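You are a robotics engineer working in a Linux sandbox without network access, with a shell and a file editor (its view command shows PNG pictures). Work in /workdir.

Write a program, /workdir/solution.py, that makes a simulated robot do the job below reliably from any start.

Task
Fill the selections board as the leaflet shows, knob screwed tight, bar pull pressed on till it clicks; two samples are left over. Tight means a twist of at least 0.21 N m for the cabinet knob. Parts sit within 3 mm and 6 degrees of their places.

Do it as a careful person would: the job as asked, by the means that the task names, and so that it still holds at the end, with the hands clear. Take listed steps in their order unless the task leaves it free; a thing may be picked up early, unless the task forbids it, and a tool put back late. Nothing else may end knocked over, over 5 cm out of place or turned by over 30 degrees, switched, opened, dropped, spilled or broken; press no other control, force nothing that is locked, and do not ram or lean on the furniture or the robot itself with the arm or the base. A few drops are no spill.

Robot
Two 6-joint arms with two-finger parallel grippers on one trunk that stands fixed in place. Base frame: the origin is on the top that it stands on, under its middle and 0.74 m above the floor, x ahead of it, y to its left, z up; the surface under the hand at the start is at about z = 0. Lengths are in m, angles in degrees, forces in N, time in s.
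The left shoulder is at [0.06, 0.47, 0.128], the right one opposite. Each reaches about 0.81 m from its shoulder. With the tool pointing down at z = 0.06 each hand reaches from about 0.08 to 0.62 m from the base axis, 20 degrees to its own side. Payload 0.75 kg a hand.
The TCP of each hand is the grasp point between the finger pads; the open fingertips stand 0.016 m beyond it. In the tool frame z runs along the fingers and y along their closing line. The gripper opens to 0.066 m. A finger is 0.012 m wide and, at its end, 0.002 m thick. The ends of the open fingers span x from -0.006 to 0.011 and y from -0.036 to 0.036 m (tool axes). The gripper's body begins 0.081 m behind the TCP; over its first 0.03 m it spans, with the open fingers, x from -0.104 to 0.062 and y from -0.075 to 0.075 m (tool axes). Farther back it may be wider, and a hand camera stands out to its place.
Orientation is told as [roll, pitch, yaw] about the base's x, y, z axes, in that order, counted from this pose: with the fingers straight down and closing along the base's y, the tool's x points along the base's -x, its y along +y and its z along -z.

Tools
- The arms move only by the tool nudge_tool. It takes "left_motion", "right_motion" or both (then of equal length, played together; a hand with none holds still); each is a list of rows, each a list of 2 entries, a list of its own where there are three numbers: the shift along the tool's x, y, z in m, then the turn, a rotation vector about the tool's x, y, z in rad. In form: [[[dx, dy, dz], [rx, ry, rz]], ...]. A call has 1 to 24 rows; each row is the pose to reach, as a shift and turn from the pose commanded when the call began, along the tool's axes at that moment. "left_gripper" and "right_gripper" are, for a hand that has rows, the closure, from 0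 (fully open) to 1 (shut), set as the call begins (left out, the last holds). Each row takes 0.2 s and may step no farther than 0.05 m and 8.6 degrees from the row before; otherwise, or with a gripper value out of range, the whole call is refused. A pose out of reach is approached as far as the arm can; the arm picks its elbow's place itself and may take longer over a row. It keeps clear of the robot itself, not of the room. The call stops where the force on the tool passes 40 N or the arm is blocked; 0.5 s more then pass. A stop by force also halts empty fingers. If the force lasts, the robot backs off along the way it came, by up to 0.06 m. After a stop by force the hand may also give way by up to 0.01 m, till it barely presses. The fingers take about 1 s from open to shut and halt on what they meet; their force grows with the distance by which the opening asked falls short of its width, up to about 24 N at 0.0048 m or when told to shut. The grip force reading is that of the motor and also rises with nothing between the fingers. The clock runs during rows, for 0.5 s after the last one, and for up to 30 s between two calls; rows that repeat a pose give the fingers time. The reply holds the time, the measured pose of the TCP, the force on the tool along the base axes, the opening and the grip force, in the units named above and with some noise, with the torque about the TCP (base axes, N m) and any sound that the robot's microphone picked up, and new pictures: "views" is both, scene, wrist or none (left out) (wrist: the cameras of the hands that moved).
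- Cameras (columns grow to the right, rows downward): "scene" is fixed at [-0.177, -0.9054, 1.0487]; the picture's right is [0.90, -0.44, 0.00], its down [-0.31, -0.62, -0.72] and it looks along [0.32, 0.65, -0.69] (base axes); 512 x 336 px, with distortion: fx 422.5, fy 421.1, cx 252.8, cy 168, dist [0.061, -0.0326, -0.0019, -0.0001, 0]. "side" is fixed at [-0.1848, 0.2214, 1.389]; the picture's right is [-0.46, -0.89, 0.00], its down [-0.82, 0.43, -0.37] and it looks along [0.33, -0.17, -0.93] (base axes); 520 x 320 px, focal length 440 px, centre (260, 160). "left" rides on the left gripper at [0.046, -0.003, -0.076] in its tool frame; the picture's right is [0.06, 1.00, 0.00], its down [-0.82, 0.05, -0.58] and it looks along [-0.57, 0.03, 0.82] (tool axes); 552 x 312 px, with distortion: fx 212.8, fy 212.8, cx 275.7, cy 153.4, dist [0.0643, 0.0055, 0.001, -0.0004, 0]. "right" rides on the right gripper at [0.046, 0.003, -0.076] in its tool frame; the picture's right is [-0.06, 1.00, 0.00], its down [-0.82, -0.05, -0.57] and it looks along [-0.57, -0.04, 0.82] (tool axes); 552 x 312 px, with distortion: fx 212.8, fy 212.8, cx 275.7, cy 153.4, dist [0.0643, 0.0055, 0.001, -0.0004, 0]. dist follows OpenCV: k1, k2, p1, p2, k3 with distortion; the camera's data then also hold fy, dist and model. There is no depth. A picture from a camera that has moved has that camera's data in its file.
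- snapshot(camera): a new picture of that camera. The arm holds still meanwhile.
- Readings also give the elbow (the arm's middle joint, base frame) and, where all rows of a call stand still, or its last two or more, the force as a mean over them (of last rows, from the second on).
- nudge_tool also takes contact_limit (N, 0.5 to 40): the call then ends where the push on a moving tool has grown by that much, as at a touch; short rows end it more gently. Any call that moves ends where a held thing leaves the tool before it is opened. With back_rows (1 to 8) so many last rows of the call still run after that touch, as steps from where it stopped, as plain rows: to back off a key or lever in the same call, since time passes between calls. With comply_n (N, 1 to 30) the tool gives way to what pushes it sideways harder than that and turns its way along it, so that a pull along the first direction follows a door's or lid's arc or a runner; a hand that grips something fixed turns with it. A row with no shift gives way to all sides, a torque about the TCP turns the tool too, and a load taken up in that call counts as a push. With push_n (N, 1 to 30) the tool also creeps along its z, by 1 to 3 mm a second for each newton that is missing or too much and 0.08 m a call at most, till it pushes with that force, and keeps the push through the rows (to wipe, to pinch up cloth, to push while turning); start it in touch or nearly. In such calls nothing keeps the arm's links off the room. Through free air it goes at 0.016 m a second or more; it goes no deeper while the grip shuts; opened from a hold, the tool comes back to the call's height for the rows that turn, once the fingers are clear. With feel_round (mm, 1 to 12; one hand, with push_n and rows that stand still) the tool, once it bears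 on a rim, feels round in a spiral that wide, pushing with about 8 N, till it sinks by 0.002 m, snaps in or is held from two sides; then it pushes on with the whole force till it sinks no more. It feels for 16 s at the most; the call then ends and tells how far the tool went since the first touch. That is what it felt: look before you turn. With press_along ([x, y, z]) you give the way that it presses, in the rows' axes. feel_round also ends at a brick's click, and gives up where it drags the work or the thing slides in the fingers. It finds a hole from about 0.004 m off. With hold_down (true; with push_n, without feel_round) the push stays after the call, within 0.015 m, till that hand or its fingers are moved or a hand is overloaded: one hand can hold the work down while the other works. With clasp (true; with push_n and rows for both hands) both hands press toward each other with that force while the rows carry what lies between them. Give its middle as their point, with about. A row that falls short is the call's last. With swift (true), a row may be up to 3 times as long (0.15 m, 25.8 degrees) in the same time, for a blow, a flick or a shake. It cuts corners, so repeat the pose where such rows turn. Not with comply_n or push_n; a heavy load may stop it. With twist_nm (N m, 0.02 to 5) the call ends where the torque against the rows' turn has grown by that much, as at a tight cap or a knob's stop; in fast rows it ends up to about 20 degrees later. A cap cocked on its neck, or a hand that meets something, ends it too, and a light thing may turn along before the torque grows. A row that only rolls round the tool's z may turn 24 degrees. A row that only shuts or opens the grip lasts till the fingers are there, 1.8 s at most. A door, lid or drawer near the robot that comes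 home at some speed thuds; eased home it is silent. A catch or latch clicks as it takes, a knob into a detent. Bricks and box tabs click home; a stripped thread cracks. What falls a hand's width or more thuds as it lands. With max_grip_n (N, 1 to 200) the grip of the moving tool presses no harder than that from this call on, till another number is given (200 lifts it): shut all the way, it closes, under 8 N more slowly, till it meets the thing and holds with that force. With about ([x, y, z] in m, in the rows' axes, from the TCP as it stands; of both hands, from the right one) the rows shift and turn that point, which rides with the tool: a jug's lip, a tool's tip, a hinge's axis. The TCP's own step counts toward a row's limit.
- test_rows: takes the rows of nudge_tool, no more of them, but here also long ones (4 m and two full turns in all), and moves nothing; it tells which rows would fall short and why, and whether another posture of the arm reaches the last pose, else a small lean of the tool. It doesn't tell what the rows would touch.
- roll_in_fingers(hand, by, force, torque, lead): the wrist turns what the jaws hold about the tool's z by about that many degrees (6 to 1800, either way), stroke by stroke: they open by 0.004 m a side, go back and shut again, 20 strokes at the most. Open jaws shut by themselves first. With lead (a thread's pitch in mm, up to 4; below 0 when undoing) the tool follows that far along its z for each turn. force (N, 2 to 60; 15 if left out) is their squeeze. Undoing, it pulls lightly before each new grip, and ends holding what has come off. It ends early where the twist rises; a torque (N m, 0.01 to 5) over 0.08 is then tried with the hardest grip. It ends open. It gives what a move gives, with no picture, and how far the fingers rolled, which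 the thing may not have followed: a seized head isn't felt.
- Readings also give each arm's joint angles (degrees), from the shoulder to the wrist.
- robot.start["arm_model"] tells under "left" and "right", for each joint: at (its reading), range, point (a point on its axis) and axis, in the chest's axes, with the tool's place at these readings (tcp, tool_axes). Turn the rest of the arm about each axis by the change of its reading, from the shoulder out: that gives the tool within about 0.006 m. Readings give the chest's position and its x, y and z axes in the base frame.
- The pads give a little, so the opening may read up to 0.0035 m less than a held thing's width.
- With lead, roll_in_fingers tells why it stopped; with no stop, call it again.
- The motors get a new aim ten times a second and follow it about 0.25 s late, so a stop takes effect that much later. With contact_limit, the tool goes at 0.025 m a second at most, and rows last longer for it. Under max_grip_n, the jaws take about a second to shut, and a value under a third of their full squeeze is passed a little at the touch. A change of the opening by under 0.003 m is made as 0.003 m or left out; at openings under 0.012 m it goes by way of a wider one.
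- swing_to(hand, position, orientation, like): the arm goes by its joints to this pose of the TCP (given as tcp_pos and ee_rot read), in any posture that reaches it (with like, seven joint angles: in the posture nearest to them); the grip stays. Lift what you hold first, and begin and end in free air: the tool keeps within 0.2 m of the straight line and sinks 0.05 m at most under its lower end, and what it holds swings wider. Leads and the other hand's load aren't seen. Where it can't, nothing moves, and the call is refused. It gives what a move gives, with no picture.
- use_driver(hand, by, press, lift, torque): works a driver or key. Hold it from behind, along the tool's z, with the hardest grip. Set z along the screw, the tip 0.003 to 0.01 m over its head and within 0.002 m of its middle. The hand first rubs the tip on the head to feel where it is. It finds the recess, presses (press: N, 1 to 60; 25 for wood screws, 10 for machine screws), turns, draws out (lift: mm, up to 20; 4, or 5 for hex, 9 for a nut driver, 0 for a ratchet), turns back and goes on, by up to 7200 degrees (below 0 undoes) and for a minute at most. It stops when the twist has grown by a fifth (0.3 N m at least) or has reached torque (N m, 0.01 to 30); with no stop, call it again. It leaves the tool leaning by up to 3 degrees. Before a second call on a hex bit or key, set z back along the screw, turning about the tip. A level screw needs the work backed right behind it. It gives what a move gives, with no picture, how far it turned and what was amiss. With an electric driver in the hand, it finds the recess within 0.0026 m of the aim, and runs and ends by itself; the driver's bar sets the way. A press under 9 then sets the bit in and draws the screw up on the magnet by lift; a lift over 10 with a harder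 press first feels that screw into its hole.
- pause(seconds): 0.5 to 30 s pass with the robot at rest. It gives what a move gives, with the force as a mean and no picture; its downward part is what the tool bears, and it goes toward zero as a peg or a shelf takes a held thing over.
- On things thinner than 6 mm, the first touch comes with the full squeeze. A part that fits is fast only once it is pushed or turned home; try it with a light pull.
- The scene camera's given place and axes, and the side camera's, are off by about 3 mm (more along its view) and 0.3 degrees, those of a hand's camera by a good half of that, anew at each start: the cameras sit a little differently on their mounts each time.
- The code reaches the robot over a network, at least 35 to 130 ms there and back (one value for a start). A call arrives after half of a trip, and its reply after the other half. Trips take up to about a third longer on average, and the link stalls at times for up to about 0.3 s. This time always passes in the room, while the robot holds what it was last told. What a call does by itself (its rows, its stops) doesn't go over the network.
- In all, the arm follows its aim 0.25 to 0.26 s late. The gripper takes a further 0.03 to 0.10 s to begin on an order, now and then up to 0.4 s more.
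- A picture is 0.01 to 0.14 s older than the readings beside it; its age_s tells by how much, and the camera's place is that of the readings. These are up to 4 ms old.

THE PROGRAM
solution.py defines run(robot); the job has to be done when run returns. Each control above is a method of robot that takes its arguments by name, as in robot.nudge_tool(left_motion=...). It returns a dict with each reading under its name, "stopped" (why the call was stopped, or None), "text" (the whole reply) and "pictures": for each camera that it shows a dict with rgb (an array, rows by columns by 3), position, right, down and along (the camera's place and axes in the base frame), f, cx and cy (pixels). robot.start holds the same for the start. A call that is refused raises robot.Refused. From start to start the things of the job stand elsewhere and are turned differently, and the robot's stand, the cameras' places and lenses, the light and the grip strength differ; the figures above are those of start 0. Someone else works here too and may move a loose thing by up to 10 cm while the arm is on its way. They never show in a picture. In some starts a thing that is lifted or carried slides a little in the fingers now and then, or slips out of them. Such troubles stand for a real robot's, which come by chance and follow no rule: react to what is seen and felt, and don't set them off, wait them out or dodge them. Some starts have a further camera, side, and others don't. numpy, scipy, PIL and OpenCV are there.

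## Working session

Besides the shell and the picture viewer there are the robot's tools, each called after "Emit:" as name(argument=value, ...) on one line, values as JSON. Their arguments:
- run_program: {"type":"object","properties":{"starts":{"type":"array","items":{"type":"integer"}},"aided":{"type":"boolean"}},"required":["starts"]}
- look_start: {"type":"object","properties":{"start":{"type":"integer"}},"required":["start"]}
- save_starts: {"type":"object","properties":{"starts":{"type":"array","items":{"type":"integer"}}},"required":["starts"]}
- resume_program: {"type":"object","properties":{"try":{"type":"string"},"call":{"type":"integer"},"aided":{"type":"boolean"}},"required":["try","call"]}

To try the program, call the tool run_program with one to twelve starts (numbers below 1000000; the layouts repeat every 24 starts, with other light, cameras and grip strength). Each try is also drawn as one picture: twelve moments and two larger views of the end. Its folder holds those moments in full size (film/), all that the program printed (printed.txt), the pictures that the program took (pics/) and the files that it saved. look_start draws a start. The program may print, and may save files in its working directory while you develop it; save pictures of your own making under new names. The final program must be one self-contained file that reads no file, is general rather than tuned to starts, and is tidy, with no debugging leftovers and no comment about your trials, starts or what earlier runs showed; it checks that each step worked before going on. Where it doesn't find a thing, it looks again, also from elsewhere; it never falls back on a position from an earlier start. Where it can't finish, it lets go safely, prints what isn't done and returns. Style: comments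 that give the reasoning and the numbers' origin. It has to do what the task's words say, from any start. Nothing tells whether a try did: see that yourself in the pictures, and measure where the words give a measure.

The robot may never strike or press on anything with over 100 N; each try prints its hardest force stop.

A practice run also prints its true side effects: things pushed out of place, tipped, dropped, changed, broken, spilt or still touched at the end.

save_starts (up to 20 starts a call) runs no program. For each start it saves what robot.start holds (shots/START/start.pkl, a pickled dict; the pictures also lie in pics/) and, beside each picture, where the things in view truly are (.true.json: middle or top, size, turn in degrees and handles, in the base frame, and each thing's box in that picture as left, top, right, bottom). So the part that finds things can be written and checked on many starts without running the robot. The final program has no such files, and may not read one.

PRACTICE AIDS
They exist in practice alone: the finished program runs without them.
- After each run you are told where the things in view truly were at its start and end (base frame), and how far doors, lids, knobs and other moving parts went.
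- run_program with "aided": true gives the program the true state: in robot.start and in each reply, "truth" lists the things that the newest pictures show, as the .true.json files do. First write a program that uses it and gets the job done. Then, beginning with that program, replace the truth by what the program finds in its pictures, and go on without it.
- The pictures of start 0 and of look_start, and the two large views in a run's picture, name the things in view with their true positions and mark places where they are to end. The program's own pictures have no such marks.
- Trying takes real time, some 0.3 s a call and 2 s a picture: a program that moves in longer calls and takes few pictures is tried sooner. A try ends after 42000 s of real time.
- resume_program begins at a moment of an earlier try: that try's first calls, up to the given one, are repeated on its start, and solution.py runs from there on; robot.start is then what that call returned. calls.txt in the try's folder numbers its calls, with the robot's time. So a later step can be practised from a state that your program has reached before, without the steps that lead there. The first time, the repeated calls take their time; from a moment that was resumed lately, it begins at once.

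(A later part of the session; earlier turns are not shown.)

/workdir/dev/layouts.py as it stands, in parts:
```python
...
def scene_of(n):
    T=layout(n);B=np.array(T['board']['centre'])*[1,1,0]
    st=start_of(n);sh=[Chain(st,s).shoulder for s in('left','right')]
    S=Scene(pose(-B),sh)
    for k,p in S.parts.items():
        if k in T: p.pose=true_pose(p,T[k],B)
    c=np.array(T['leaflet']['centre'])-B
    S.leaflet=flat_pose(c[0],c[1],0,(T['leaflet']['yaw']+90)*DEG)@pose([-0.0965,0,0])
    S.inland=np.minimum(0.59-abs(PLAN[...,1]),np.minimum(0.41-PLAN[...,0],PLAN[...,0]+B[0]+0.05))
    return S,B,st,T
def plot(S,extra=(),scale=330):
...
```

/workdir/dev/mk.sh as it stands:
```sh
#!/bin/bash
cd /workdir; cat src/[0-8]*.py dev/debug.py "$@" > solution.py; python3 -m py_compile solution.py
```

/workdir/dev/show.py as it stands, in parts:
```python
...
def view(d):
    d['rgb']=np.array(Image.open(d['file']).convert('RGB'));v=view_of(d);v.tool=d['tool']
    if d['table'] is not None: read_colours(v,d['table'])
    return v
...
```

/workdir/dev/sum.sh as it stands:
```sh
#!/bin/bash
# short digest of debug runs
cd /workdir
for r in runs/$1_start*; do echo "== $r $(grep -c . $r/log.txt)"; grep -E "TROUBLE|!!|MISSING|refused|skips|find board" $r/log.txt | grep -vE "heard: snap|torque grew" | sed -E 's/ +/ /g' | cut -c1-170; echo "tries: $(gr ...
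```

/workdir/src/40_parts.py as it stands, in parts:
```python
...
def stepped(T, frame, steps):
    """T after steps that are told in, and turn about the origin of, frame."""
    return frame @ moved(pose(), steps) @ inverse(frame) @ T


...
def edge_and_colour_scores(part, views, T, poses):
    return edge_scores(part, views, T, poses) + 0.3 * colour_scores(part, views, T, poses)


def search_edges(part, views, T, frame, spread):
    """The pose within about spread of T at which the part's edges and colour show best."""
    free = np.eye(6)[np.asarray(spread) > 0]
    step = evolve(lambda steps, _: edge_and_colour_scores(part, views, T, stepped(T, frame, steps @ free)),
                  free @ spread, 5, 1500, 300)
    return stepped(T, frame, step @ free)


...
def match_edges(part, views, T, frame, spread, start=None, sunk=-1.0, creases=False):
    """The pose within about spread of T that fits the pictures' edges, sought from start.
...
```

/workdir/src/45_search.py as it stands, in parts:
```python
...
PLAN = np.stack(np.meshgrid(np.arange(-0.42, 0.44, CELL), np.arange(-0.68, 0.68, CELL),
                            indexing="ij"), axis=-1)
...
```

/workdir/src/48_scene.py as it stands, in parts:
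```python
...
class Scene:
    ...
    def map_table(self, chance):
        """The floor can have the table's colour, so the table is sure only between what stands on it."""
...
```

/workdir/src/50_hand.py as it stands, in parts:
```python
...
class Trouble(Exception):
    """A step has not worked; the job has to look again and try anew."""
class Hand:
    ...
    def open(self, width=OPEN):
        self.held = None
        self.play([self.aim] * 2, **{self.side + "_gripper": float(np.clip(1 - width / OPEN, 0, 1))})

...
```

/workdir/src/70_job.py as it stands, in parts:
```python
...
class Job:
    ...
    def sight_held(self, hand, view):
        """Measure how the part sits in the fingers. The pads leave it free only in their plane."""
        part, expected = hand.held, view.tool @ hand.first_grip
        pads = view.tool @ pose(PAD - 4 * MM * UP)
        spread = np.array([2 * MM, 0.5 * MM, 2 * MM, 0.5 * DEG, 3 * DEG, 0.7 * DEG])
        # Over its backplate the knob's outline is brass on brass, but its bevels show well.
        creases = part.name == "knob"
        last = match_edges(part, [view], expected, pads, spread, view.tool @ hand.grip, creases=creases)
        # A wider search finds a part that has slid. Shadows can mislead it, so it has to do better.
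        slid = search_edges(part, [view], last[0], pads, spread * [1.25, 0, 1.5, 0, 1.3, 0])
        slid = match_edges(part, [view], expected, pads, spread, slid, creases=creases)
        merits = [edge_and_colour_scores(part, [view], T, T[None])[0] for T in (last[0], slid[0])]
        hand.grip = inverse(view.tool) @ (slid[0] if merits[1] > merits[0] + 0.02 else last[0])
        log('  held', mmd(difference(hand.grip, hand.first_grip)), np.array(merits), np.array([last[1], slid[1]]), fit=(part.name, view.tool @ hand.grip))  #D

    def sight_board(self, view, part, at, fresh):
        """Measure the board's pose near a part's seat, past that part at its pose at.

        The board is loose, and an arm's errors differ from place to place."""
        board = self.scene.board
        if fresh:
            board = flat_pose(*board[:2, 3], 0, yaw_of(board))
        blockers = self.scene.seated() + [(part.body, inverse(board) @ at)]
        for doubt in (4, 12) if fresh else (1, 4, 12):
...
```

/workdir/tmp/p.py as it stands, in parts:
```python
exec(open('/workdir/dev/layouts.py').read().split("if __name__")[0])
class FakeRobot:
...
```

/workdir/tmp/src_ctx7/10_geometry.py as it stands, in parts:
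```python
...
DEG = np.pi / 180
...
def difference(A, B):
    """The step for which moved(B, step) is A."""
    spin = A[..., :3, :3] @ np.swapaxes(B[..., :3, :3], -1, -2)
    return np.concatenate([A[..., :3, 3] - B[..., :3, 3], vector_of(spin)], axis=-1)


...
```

```bash
cd /workdir && python3 - <<'E'
def sub(p,a,b,n=1):
    s=open(p).read();assert s.count(a)==n,(p,a,s.count(a));open(p,'w').write(s.replace(a,b))
P='src/70_job.py'
sub(P,'''fit=(part.name, view.tool @ hand.grip))  #D
''','''fit=(part.name, view.tool @ hand.grip))  #D
        # It can also tip right over between the pads; then it has to be taken afresh.
        for angle in (-30 * DEG, 30 * DEG):
            tipped = search_edges(part, [view], stepped(expected, pads, [0, 0, 0, 0, angle, 0]), pads,
                                  spread * [1.5, 0, 1.5, 0, 2.7, 0])
            tipped, share = match_edges(part, [view], tipped, pads, spread)
            if (share > 0.9 and np.linalg.norm(difference(tipped, expected)[3:]) > 18 * DEG
                    and edge_and_colour_scores(part, [view], tipped, tipped[None])[0] > max(merits)):
                raise Trouble(f"the {part.name} has tipped in the fingers")
''')
sub('dev/layouts.py','''    S.inland=np.minimum(0.59-abs(PLAN[...,1]),np.minimum(0.41-PLAN[...,0],PLAN[...,0]+B[0]+0.05))
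''','''    S.map_table(np.ones(PLAN.shape[:2],np.float32))
''')
E
cat dev/load.py | head -8; dev/mk.sh; (THR=4 python3 tmp/p.py $(seq 0 11) > tmp/o1.txt & THR=4 python3 tmp/p.py $(seq 12 23) > tmp/o2.txt; wait); cat tmp/o1.txt tmp/o2.txt | sed -E 's/ +/ /g' | cut -c1-420
```

```text
import sys,pickle,time,glob;sys.path.insert(0,'/workdir/dev')
for f in sorted(glob.glob('/workdir/src/[0-8]*.py')): exec(compile(open(f).read(),f,'exec'))
from mont import mont
np.set_printoptions(precision=2,suppress=True,linewidth=200)
def view_of(d):
    v=View.__new__(View);v.__dict__.update({k:d[k] for k in('rgb','read','pose','focal','centre','dist','joints','width')});v.hidden=np.zeros(v.rgb.shape[:2],np.uint8);v.mount=d['mount']
    if 'finger_mask' in globals(): v.hidden=finger_mask(v,d['mount'],d['width'])
    return v
0 5 teal:r c4.1 l-20 o9; pull:r c5.8 l-36 o9 ->[ 132. -320.]
1 5 pull:r c5.8 l-36 o9 ->[ 204. -344.]
2 5 teal:r c4.5 l0 o9 ->[-180. -32.]; pull:r c5.8 l-36 o9 ->[ 156. -464.]
3 5 teal:r c4.1 l-20 o9; yellow:r c5.7 l-20 o9; pull:r c5.9 l-36 o9 ->[ 132. -320.]
4 5 teal:r c4.1 l-20 o9; pull:r c5.8 l-36 o9 ->[ 132. -320.]
5 5 teal:r c4.2 l-20 o9; pull:r c10.1 l-10 o9 ->[ 60. -384.]; pull:r c5.8 l-36 o9 ->[ 132. -320.]
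6 5 teal:r c4.1 l-20 o9; pull:r c5.9 l-36 o9 ->[ 132. -320.]
7 5 teal:r c4.5 l-20 o9; knob:r c6.1 l-10 o9 ->[ 108. -272.]; pull:r c6.0 l-36 o9 ->[ 132. -320.]
8 5 teal:r c4.2 l-20 o9; pull:r c5.8 l-36 o9 ->[ 84. -296.]
9 5 yellow:r c4.5 l-20 o9; pull:r c5.8 l-36 o9 ->[ 156. -296.]
10 5 teal:r c4.1 l-20 o9; pull:r c8.8 l-36 o9 ->[ 132. -320.]
11 5 teal:r c4.1 l-20 o9; pull:r c5.8 l-36 o9 ->[ 132. -320.]
12 5 teal:r c4.1 l-20 o9; pull:r c9.4 l0 o9 ->[ 100. -282.]; pull:r c5.8 l-36 o9 ->[ 108. -296.]
13 4 teal:r c4.1 l-20 o9; pull:r c5.8 l-36 o9 ->[ 156. -416.]
14 5 teal:r c4.1 l-20 o9; pull:r c5.8 l-36 o9 ->[ 84. -296.]
15 6 teal:r c5.5 l-10 o9 ->[-156. -32.]; knob:r c5.0 l-10 o9 ->[ 180. -368.]; pull:r c5.8 l-36 o9 ->[ 180. -368.]
16 5 teal:r c4.1 l-20 o9; pull:r c5.8 l-36 o9 ->[ 132. -344.]
17 5 teal:r c5.8 l-10 o9 ->[-180. -128.]; pull:r c9.3 l0 o9 ->[-211. -224.]; pull:r c5.8 l-36 o9 ->[ 108. -296.]
18 6 teal:r c5.5 l-10 o9 ->[-156. -32.]; pull:r c9.4 l0 o9 ->[ 148. -306.]; pull:r c5.8 l-36 o9 ->[ 156. -320.]
19 5 teal:r c4.1 l-20 o9; pull:r c9.4 l0 o9 ->[ 84. -408.]; pull:r c5.8 l-36 o9 ->[ 108. -296.]
20 5 pull:r c5.8 l-36 o9 ->[ 108. -368.]
21 6 teal:r c7.3 l0 o9 ->[-204. -176.]; pull:r c5.8 l-36 o9 ->[ 156. -320.]
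22 6 pull:r c9.4 l0 o9 ->[ 132. -408.]; pull:r c5.8 l-36 o9 ->[ 132. -296.]
23 5 teal:r c4.2 l-20 o9; pull:r c6.1 l-36 o9 ->[ 132. -320.]
```

```bash
cd /workdir && grep -n "def map_table\|def lift\|has tipped\|around = " src/* && dev/mk.sh && grep -c "" solution.py && ls runs | tail -3
```

```text
src/48_scene.py:85:    def map_table(self, chance):
src/50_hand.py:189:    def lift(self, way=UP):
src/70_job.py:122:        around = [shifted(hold.tool, [x, y, -3 * MM]) for x, y in rectangle(7 * MM, 7 * MM)]
src/70_job.py:201:                raise Trouble(f"the {part.name} has tipped in the fingers")
2188
027_start29
027_start35
027_start38
```

Emit:
run_program(starts=[50,48,59,39,41,42], aided=false)

```text
start 50: the program ran to its end; ended at 1582 s after 903 calls; force stops 0; side effects: none; picture: runs/028_start50/film.png
truly, at the start (base frame, m): oak flooring sample middle [0.519, 0.462, 0.01], turned -89.0 degrees; walnut flooring sample middle [0.344, 0.283, 0.01], turned -94.0 degrees; marble counter sample middle [0.229, 0.447, 0.01], turned -46.0 degrees; granite counter sample middle [0.218, 0.324, 0.01], turned -137.0 degrees; teal hexagon tile middle [0.109, -0.196, 0.009], turned 135.0 degrees; orange hexagon tile middle [0.316, -0.211, 0.009], turned 38.0 degrees; green paint puck middle [0.13, -0.298, 0.009], turned 146.0 degrees; blue paint puck middle [0.379, -0.332, 0.009], turned 71.0 degrees; yellow paint puck middle [0.574, -0.294, 0.009], turned 56.0 degrees; knob backplate middle [0.482, -0.439, 0.005], turned -18.0 degrees; cabinet knob middle [0.311, -0.33, 0.015], turned -19.0 degrees; bar pull middle [0.459, -0.25, 0.007], turned -71.0 degrees; selections board middle [0.305, 0.04, 0.023], turned -90.0 degrees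; pink paint puck middle [0.222, -0.26, 0.009], turned -90.0 degrees; ash flooring sample middle [0.36, 0.35, 0.01], turned -90.0 degrees; selections leaflet middle [0.56, 0.072, 0.133], turned -83.0 degrees
truly, at the end (base frame, m): oak flooring sample middle [0.345, 0.175, 0.022], turned -90.0 degrees; walnut flooring sample middle [0.345, 0.108, 0.022], turned 90.0 degrees; marble counter sample middle [0.377, 0.04, 0.022], turned 90.0 degrees; granite counter sample middle [0.313, 0.04, 0.022], turned -90.0 degrees; teal hexagon tile middle [0.237, 0.174, 0.021], turned -90.0 degrees; orange hexagon tile middle [0.237, 0.108, 0.021], turned -150.0 degrees; green paint puck middle [0.237, 0.029, 0.021], turned -127.0 degrees; blue paint puck middle [0.237, -0.032, 0.021], turned 116.0 degrees; yellow paint puck middle [0.237, -0.091, 0.021], turned -124.0 degrees; knob backplate middle [0.345, -0.055, 0.03], turned 72.0 degrees; cabinet knob middle [0.345, -0.055, 0.05], turned 90.0 degrees; bar pull middle [0.345, -0.106, 0.047], turned 90.0 degrees; ash flooring sample middle [0.36, 0.35, 0.01], turned -90.0 degrees; pink paint puck middle [0.222, -0.26, 0.009], turned -90.0 degrees; selections leaflet middle [0.56, 0.072, 0.133], turned -83.0 degrees
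orange: the orange is not where it was
knob: the knob has slipped out of the fingers
The board is filled.
calls 903 t 1582.4

start 48: the program ran to its end; ended at 1581 s after 817 calls; force stops 0; side effects: none; picture: runs/028_start48/film.png
truly, at the start (base frame, m): oak flooring sample middle [0.467, 0.389, 0.01], turned 93.0 degrees; walnut flooring sample middle [0.329, 0.212, 0.01], turned -92.0 degrees; marble counter sample middle [0.243, 0.337, 0.01], turned 102.0 degrees; granite counter sample middle [0.221, 0.249, 0.01], turned 84.0 degrees; teal hexagon tile middle [0.299, -0.309, 0.009], turned -155.0 degrees; orange hexagon tile middle [0.192, -0.435, 0.009], turned -36.0 degrees; green paint puck middle [0.301, -0.422, 0.009], turned -17.0 degrees; blue paint puck middle [0.151, -0.107, 0.009], turned 67.0 degrees; yellow paint puck middle [0.096, -0.282, 0.009], turned 169.0 degrees; knob backplate middle [0.46, -0.319, 0.005], turned 104.0 degrees; cabinet knob middle [0.237, -0.226, 0.015], turned -81.0 degrees; bar pull middle [0.381, -0.417, 0.007], turned 0.0 degrees; selections board middle [0.305, -0.01, 0.023], turned -90.0 degrees; ash flooring sample middle [0.36, 0.3, 0.01], turned -90.0 degrees; pink paint puck middle [0.222, -0.31, 0.009], turned -90.0 degrees; selections leaflet middle [0.606, -0.007, 0.133], turned -87.0 degrees
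truly, at the end (base frame, m): oak flooring sample middle [0.346, 0.125, 0.022], turned 90.0 degrees; walnut flooring sample middle [0.345, 0.058, 0.022], turned -90.0 degrees; marble counter sample middle [0.377, -0.01, 0.022], turned -180.0 degrees; granite counter sample middle [0.313, -0.01, 0.022], turned 180.0 degrees; teal hexagon tile middle [0.237, 0.125, 0.021], turned 90.0 degrees; orange hexagon tile middle [0.237, 0.058, 0.021], turned 150.0 degrees; green paint puck middle [0.237, -0.021, 0.021], turned 117.0 degrees; blue paint puck middle [0.237, -0.081, 0.021], turned 113.0 degrees; yellow paint puck middle [0.237, -0.142, 0.021], turned -131.0 degrees; knob backplate middle [0.345, -0.105, 0.03], turned -151.0 degrees; cabinet knob middle [0.345, -0.105, 0.05], turned -15.0 degrees; bar pull middle [0.345, -0.156, 0.047], turned -90.0 degrees; ash flooring sample middle [0.36, 0.3, 0.01], turned -90.0 degrees; pink paint puck middle [0.222, -0.31, 0.009], turned -90.0 degrees
The board is filled.
calls 817 t 1581.0

start 59: the program ran to its end; ended at 1383 s after 762 calls; force stops 0; side effects: none; picture: runs/028_start59/film.png
truly, at the start (base frame, m): oak flooring sample middle [0.224, 0.413, 0.01], turned 164.0 degrees; walnut flooring sample middle [0.4, 0.228, 0.01], turned 95.0 degrees; marble counter sample middle [0.07, 0.3, 0.01], turned -123.0 degrees; granite counter sample middle [0.187, 0.229, 0.01], turned 112.0 degrees; teal hexagon tile middle [0.455, -0.399, 0.009], turned 169.0 degrees; orange hexagon tile middle [0.279, -0.239, 0.009], turned -64.0 degrees; green paint puck middle [0.356, -0.45, 0.009], turned -30.0 degrees; blue paint puck middle [0.101, -0.23, 0.009], turned 14.0 degrees; yellow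 paint puck middle [0.498, -0.221, 0.009], turned 150.0 degrees; knob backplate middle [0.354, -0.337, 0.005], turned 11.0 degrees; cabinet knob middle [0.428, -0.482, 0.015], turned -7.0 degrees; bar pull middle [0.215, -0.412, 0.007], turned -5.0 degrees; selections board middle [0.305, -0.01, 0.023], turned -90.0 degrees; ash flooring sample middle [0.36, 0.3, 0.01], turned -90.0 degrees; selections leaflet middle [0.6, 0.08, 0.133], turned -84.0 degrees; pink paint puck middle [0.222, -0.31, 0.009], turned -90.0 degrees
truly, at the end (base frame, m): oak flooring sample middle [0.345, 0.125, 0.022], turned 90.0 degrees; walnut flooring sample middle [0.345, 0.058, 0.022], turned 90.0 degrees; marble counter sample middle [0.377, -0.01, 0.022], turned 90.0 degrees; granite counter sample middle [0.313, -0.01, 0.022], turned -180.0 degrees; teal hexagon tile middle [0.237, 0.126, 0.021], turned 90.0 degrees; orange hexagon tile middle [0.237, 0.059, 0.021], turned -150.0 degrees; green paint puck middle [0.237, -0.022, 0.021], turned -31.0 degrees; blue paint puck middle [0.237, -0.081, 0.021], turned 1.0 degrees; yellow paint puck middle [0.237, -0.141, 0.021], turned -30.0 degrees; knob backplate middle [0.345, -0.105, 0.03], turned 72.0 degrees; cabinet knob middle [0.345, -0.105, 0.05], turned 134.0 degrees; bar pull middle [0.345, -0.156, 0.047], turned -90.0 degrees; ash flooring sample middle [0.36, 0.3, 0.01], turned -90.0 degrees; pink paint puck middle [0.222, -0.31, 0.009], turned -90.0 degrees; porch column middle [0.428, 0.795, 0.024], turned -90.0 degrees
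The board is filled.
calls 762 t 1383.0

start 39: the program ran to its end; ended at 1413 s after 763 calls; force stops 0; side effects: none; picture: runs/028_start39/film.png
truly, at the start (base frame, m): oak flooring sample middle [0.264, 0.475, 0.01], turned 63.0 degrees; walnut flooring sample middle [0.313, 0.284, 0.01], turned -89.0 degrees; marble counter sample middle [0.068, 0.239, 0.01], turned 19.0 degrees; granite counter sample middle [0.182, 0.307, 0.01], turned -65.0 degrees; teal hexagon tile middle [0.012, -0.155, 0.009], turned -51.0 degrees; orange hexagon tile middle [0.324, -0.187, 0.009], turned 100.0 degrees; green paint puck middle [0.417, -0.383, 0.009], turned -27.0 degrees; blue paint puck middle [0.074, -0.077, 0.009], turned 100.0 degrees; yellow paint puck middle [0.296, -0.258, 0.009], turned 62.0 degrees; knob backplate middle [0.264, -0.368, 0.005], turned -151.0 degrees; cabinet knob middle [0.477, -0.23, 0.015], turned -109.0 degrees; bar pull middle [0.19, -0.394, 0.007], turned -22.0 degrees; selections board middle [0.255, 0.04, 0.023], turned -90.0 degrees; selections leaflet middle [0.554, 0.039, 0.133], turned -90.0 degrees; ash flooring sample middle [0.31, 0.35, 0.01], turned -90.0 degrees; pink paint puck middle [0.172, -0.26, 0.009], turned -90.0 degrees
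truly, at the end (base frame, m): oak flooring sample middle [0.295, 0.175, 0.022], turned 90.0 degrees; walnut flooring sample middle [0.295, 0.108, 0.022], turned -90.0 degrees; marble counter sample middle [0.328, 0.04, 0.022], turned 0.0 degrees; granite counter sample middle [0.263, 0.04, 0.022], turned 0.0 degrees; teal hexagon tile middle [0.187, 0.175, 0.021], turned 149.0 degrees; orange hexagon tile middle [0.187, 0.108, 0.021], turned -150.0 degrees; green paint puck middle [0.187, 0.028, 0.021], turned -42.0 degrees; blue paint puck middle [0.187, -0.032, 0.021], turned -110.0 degrees; knob backplate middle [0.295, -0.054, 0.03], turned -91.0 degrees; cabinet knob middle [0.295, -0.055, 0.05], turned 151.0 degrees; bar pull middle [0.295, -0.106, 0.047], turned 90.0 degrees; ash flooring sample middle [0.31, 0.35, 0.01], turned -90.0 degrees; pink paint puck middle [0.172, -0.26, 0.009], turned -90.0 degrees
The board is filled.
calls 763 t 1412.8

start 41: the program ran to its end; ended at 1864 s after 998 calls; force stops 0; side effects: none; picture: runs/028_start41/film.png
truly, at the start (base frame, m): oak flooring sample middle [0.448, 0.443, 0.01], turned 77.0 degrees; walnut flooring sample middle [0.411, 0.202, 0.01], turned -172.0 degrees; marble counter sample middle [0.213, 0.425, 0.01], turned -101.0 degrees; granite counter sample middle [0.272, 0.273, 0.01], turned 138.0 degrees; teal hexagon tile middle [0.334, -0.408, 0.009], turned -47.0 degrees; orange hexagon tile middle [0.085, -0.01, 0.009], turned 2.0 degrees; green paint puck middle [0.074, -0.174, 0.009], turned 5.0 degrees; blue paint puck middle [0.129, -0.343, 0.009], turned -47.0 degrees; yellow paint puck middle [0.427, -0.091, 0.009], turned 90.0 degrees; knob backplate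 middle [0.206, -0.199, 0.005], turned 163.0 degrees; cabinet knob middle [0.083, -0.277, 0.015], turned -55.0 degrees; bar pull middle [0.345, -0.254, 0.007], turned 122.0 degrees; selections board middle [0.255, 0.04, 0.023], turned -90.0 degrees; ash flooring sample middle [0.31, 0.35, 0.01], turned -90.0 degrees; selections leaflet middle [0.568, 0.096, 0.133], turned -92.0 degrees; pink paint puck middle [0.172, -0.26, 0.009], turned -90.0 degrees
truly, at the end (base frame, m): oak flooring sample middle [0.295, 0.175, 0.022], turned 90.0 degrees; walnut flooring sample middle [0.295, 0.108, 0.022], turned 90.0 degrees; marble counter sample middle [0.328, 0.04, 0.022], turned -180.0 degrees; granite counter sample middle [0.263, 0.04, 0.022], turned -180.0 degrees; teal hexagon tile middle [0.187, 0.175, 0.021], turned 150.0 degrees; orange hexagon tile middle [0.187, 0.107, 0.021], turned -150.0 degrees; green paint puck middle [0.187, 0.029, 0.021], turned -101.0 degrees; blue paint puck middle [0.187, -0.032, 0.021], turned 0.0 degrees; yellow paint puck middle [0.187, -0.092, 0.021], turned 0.0 degrees; knob backplate middle [0.295, -0.055, 0.03], turned -167.0 degrees; cabinet knob middle [0.295, -0.055, 0.05], turned 22.0 degrees; bar pull middle [0.295, -0.106, 0.047], turned 90.0 degrees; ash flooring sample middle [0.31, 0.35, 0.01], turned -90.0 degrees; pink paint puck middle [0.172, -0.26, 0.009], turned -90.0 degrees; selections leaflet middle [0.568, 0.096, 0.133], turned -92.0 degrees
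oak: the oak is not where it was
pull: the pull has slipped out of the fingers
The board is filled.
calls 998 t 1863.8

start 42: the program ran to its end; ended at 1508 s after 991 calls; force stops 0; side effects: none; picture: runs/028_start42/film.png
truly, at the start (base frame, m): oak flooring sample middle [0.374, 0.464, 0.01], turned -14.0 degrees; walnut flooring sample middle [0.289, 0.282, 0.01], turned -93.0 degrees; marble counter sample middle [0.035, 0.277, 0.01], turned -70.0 degrees; granite counter sample middle [0.072, 0.16, 0.01], turned -12.0 degrees; teal hexagon tile middle [0.44, -0.249, 0.009], turned -100.0 degrees; orange hexagon tile middle [0.18, -0.405, 0.009], turned -94.0 degrees; green paint puck middle [0.333, -0.24, 0.009], turned 58.0 degrees; blue paint puck middle [0.099, -0.224, 0.009], turned -99.0 degrees; yellow paint puck middle [0.254, -0.374, 0.009], turned -48.0 degrees; knob backplate middle [0.085, -0.343, 0.005], turned 40.0 degrees; cabinet knob middle [0.023, -0.199, 0.015], turned -71.0 degrees; bar pull middle [0.399, -0.352, 0.007], turned -166.0 degrees; selections leaflet middle [0.511, 0.077, 0.133], turned -95.0 degrees; selections board middle [0.255, 0.04, 0.023], turned -90.0 degrees; ash flooring sample middle [0.31, 0.35, 0.01], turned -90.0 degrees; pink paint puck middle [0.172, -0.26, 0.009], turned -90.0 degrees
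truly, at the end (base frame, m): oak flooring sample middle [0.295, 0.175, 0.022], turned -90.0 degrees; walnut flooring sample middle [0.295, 0.108, 0.022], turned 90.0 degrees; marble counter sample middle [0.327, 0.04, 0.022], turned -90.0 degrees; granite counter sample middle [0.263, 0.04, 0.022], turned 0.0 degrees; teal hexagon tile middle [0.187, 0.175, 0.021], turned 150.0 degrees; orange hexagon tile middle [0.187, 0.109, 0.021], turned 90.0 degrees; green paint puck middle [0.187, 0.029, 0.021], turned 13.0 degrees; blue paint puck middle [0.187, -0.031, 0.021], turned -130.0 degrees; yellow paint puck middle [0.187, -0.092, 0.021], turned 57.0 degrees; knob backplate middle [0.086, -0.34, 0.005], turned 42.0 degrees; cabinet knob middle [0.023, -0.199, 0.015], turned -71.0 degrees; bar pull middle [0.399, -0.352, 0.007], turned -166.0 degrees; ash flooring sample middle [0.31, 0.35, 0.01], turned -90.0 degrees; pink paint puck middle [0.172, -0.26, 0.009], turned -90.0 degrees; selections leaflet middle [0.511, 0.077, 0.133], turned -95.0 degrees
orange: the orange has tipped in the fingers
backplate: the backplate has tipped in the fingers
backplate: the backplate has tipped in the fingers
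backplate: the backplate has tipped in the fingers
backplate: the backplate has tipped in the fingers
backplate: the backplate has tipped in the fingers
backplate: the backplate has tipped in the fingers
Giving up: the backplate could not be fitted, and the later steps have to wait for it
Not done: backplate, knob, pull
calls 991 t 1508.4
```

```bash
cd /workdir; dev/sum.sh 028 | cut -c1-150; grep -B2 "TROUBLE.*tipped" runs/028_start42/log.txt | cut -c1-130 | head -16; python3 dev/show.py 028_start42 $(grep "TROUBLE.*tipped" runs/028_start42/log.txt | awk '{print $1}' | head -6)
```

```text
== runs/028_start39 524
tries: oak1 waln1 marb1 gran1 teal1 oran1 gree1 blue1 yell1 back1 knob1 pull1  takes: 14
twist n 16 0.36 0.38]
== runs/028_start41 629
105 TROUBLE the oak is not where it was 
113 find board [ 0. 0.2 -0.1 0.1 -0. -0. ] 0.9900826446280991
842 !! nudge_tool ['stopped in row 1 (right hand): the held thing left the tool; the commanded pose is now the measured one']
842 TROUBLE the pull has slipped out of the fingers 
850 find board [ 0.1 -0.1 -0.3 0. 0. -0.1] 0.9758064516129032
tries: oak1 waln1 marb1 gran1 teal1 oran1 gree1 blue1 yell2 back1 knob1 pull1  takes: 17
twist n 20 0.36 0.34]
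== runs/028_start42 432
313 TROUBLE the orange has tipped in the fingers 
327 find board [ 0. -0. 0. 0. -0. -0.] 0.9504132231404959
557 TROUBLE the backplate has tipped in the fingers 
569 find board [ 0.1 -0.1 0.2 -0. -0. 0.2] 0.9391634980988594
641 TROUBLE the backplate has tipped in the fingers 
654 find board [ 0. -0. 0.2 -0. -0. 0. ] 0.9351145038167938
727 TROUBLE the backplate has tipped in the fingers 
741 find board [-0.2 -0.1 0. -0. -0. 0. ] 0.9285714285714286
813 TROUBLE the backplate has tipped in the fingers 
825 find board [ 0.3 0.1 -0.1 -0. -0. -0. ] 0.9323308270676691
897 TROUBLE the backplate has tipped in the fingers 
910 find board [-0.1 0.1 -0.1 0. -0. 0.1] 0.9204545454545454
982 TROUBLE the backplate has tipped in the fingers 
tries: oak1 waln1 marb1 gran1 teal1 oran1 gree1 blue1 yell1  takes: 17
== runs/028_start48 643
tries: oak1 waln1 marb1 gran1 teal1 oran1 gree1 blue1 yell1 back2 knob1 pull3  takes: 13
twist n 17 0.38 0.38]
== runs/028_start50 543
312 TROUBLE the orange is not where it was 
320 find board [-1.1 -0.7 -0.1 0. 0. -0.3] 0.9943820224719101
568 !! nudge_tool ['stopped in row 5 (right hand): the held thing left the tool; the commanded pose is now the measured one']
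568 TROUBLE the knob has slipped out of the fingers 
576 find board [ 0.4 -0.5 0.1 -0. 0. -0. ] 0.9728682170542635
tries: oak1 waln1 marb1 gran1 teal1 oran1 gree1 blue1 yell1 back1 knob1 pull1  takes: 15
twist n 18 0.35 0.42]
== runs/028_start59 544
101 refused oak 0 0 0
104 refused oak 0 0 1
107 refused oak 0 1 0
110 refused oak 0 1 1
113 refused oak 0 2 0
116 refused oak 0 2 1
119 refused oak 0 3 1
122 refused oak 0 3 0
tries: oak1 waln1 marb1 gran1 teal1 oran1 gree1 blue2 yell1 back1 knob1 pull1  takes: 13
twist n 20 0.34 0.36]
310 take orange right [-0.7 -0.   0.3  0.1  0.  -1.3] 3
313   held [-3.9 -0.2  4.1  0.1 -2.2 -0.2] [0.5  0.75] [0.47 0.4 ]
313 TROUBLE the orange has tipped in the fingers 
--
554 take backplate right [ 0.1  0.1  0.2  0.1 -0.1 -0.2] 3
557   held [-0.5  0.1 -0.1  0.  -1.2  0. ] [1.01 1.01] [0.93 0.93]
557 TROUBLE the backplate has tipped in the fingers 
--
638 take backplate right [-0.4  0.7 -0.9  0.1 -0.3 -0.1] 3
641   held [-1.2  0.1 -0.1  0.  -1.4  0. ] [1.03 1.03] [0.93 0.93]
641 TROUBLE the backplate has tipped in the fingers 
--
724 take backplate right [ 0.8  0.   0.1 -0.  -0.4  0.1] 4
727   held [-0.6  0.  -0.2  0.  -2.4  0. ] [1.02 1.02] [0.91 0.91]
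727 TROUBLE the backplate has tipped in the fingers 
--
```

View /workdir/tmp/a.png

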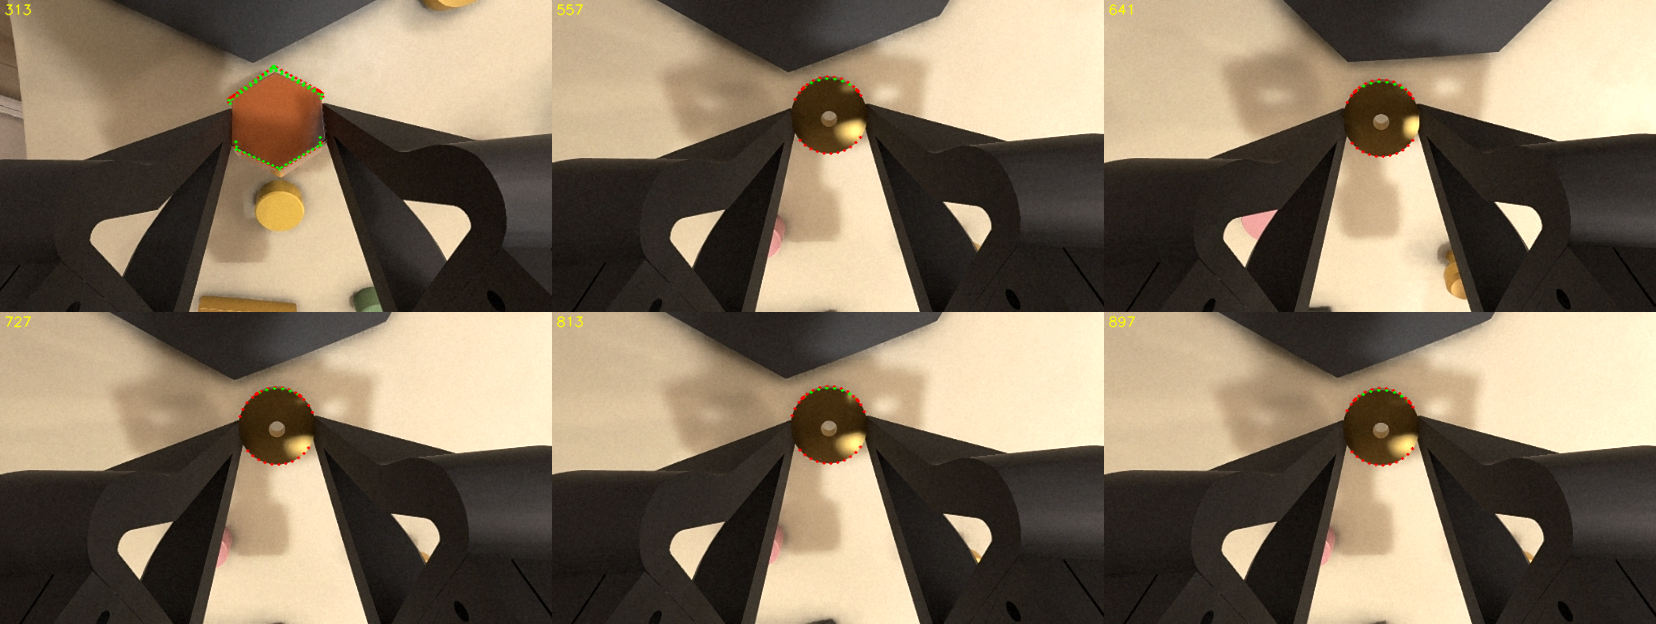

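```bash
cd /workdir && awk '$1>=300 && $1<=322' runs/028_start42/moves.txt | cut -c1-130; grep -E "plan orange|take orange" runs/028_start42/log.txt runs/028_start48/log.txt | cut -c1-200; n=$(grep "take orange" runs/028_start48/log.txt | awk '{print $1}'); awk -v n=$n '$1>=n-2 && $1<=n+3' runs/028_start48/moves.txt | cut -c1-130; m=$(grep "take orange" runs/028_start42/log.txt | tail -1| awk '{print $1}'); awk -v n=$m '$1>=n-2 && $1<=n+3' runs/028_start42/moves.txt | cut -c1-130; python3 dev/show.py 028_start42 310 313 $m $((m+3))
```

```text
300 496.1 nudge l 2 {} [0.334, 0.4234, 0.2481] [2.9, 0.0, -4.3] 0.0598 []
303 497.4 nudge r 2 {'right_gripper': 0.091} [0.3455, -0.4432, 0.2518] [0.3, 0.2, -0.3] 0.0598 []
305 500.6 nudge r 12 {} [0.1967, -0.4071, 0.0681] [1.1, 1.5, 5.9] 0.0598 []
306 504.4 nudge r 16 {} [0.1927, -0.4055, 0.0442] [1.9, 0.1, 5.0] 0.0598 []
308 508.6 nudge r 17 {} [0.193, -0.4083, 0.0394] [1.7, 1.5, 5.7] 0.0598 []
309 512.4 nudge r 16 {} [0.1917, -0.4065, 0.0242] [1.8, 1.0, 5.3] 0.0598 []
311 514.2 nudge r 3 {'max_grip_n': 200, 'right_gripper': 1.0} [0.1913, -0.4063, 0.024] [0.1, 0.4, 6.4] 0.0409 []
312 515.9 nudge r 5 {} [0.1903, -0.4098, 0.0642] [0.3, -0.2, -8.1] 0.0409 []
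314 517.1 swing r 0 {'hand': 'right', 'position': [0.1942890581763951, -0.4084063707828802, 0.08833881152060878], 'orientation': [
316 519.3 nudge r 7 {} [0.1919, -0.4089, 0.0661] [0.5, -0.1, 4.9] 0.0409 []
317 522.9 nudge r 15 {} [0.1915, -0.4078, 0.0377] [-0.1, 0.5, 19.8] 0.0409 []
318 526.9 nudge r 17 {} [0.196, -0.407, 0.0379] [0.1, 0.1, 25.0] 0.0409 []
319 530.9 nudge r 17 {} [0.1929, -0.4067, 0.0376] [-0.6, -0.4, 27.1] 0.0409 []
320 534.7 nudge r 16 {} [0.1956, -0.4036, 0.0207] [6.4, 5.7, 21.2] 0.0409 []
321 536.1 nudge r 2 {'right_gripper': 0.091} [0.1885, -0.4075, 0.0163] [1.4, 0.6, 3.3] 0.0601 []
322 537.7 nudge r 5 {} [0.1947, -0.406, 0.0555] [0.0, -1.4, -7.9] 0.0601 []
runs/028_start42/log.txt:302 plan orange right 3.1 lean -10 -10 open [60. 60.] True [  32.  -19.  152.   -6.   54.    6.   83.   51.   45.  -15.   75. -126.]
runs/028_start42/log.txt:310 take orange right [-0.7 -0.   0.3  0.1  0.  -1.3] 3
runs/028_start42/log.txt:388 plan orange right 3.0 lean -10 -10 open [60. 60.] True [  31.  -18.  151.   -6.   54.    6.   83.   51.   45.  -15.   75. -126.]
runs/028_start42/log.txt:397 take orange right [ 0.3  0.1  0.1  0.   0.2 -0.3] 4
runs/028_start48/log.txt:300 plan orange right 1.9 lean -10 -10 open [60. 60.] True [  16.  -18.  152.   -2.   56.   -6.   73.   39.   65.   -8.   67. -134.]
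runs/028_start48/log.txt:310 take orange right [-0.2  0.3 -0.3  0.3 -0.1 -1.5] 4
308 501.6 nudge r 17 {} [0.1969, -0.4321, 0.0405] [0.6, 1.0, 5.2] 0.06 []
309 505.4 nudge r 16 {} [0.1985, -0.433, 0.0234] [0.7, 0.8, 5.4] 0.06 []
311 507.4 nudge r 3 {'max_grip_n': 200, 'right_gripper': 1.0} [0.1983, -0.4331, 0.0232] [0.5, -0.1, 5.5] 0.0409 []
312 509.1 nudge r 5 {} [0.1966, -0.4338, 0.0641] [0.0, -0.2, -8.1] 0.0409 []
395 636.4 nudge r 17 {} [0.1991, -0.4024, 0.04] [0.6, 0.6, 5.9] 0.0601 []
396 640.2 nudge r 16 {} [0.1995, -0.4018, 0.0239] [2.0, 1.9, 6.3] 0.0601 []
398 642.0 nudge r 3 {'max_grip_n': 200, 'right_gripper': 1.0} [0.1993, -0.4019, 0.0237] [0.2, 0.5, 5.6] 0.0409 []
399 643.6 nudge r 5 {} [0.1987, -0.4049, 0.0628] [0.1, 0.3, -7.3] 0.0409 []
```

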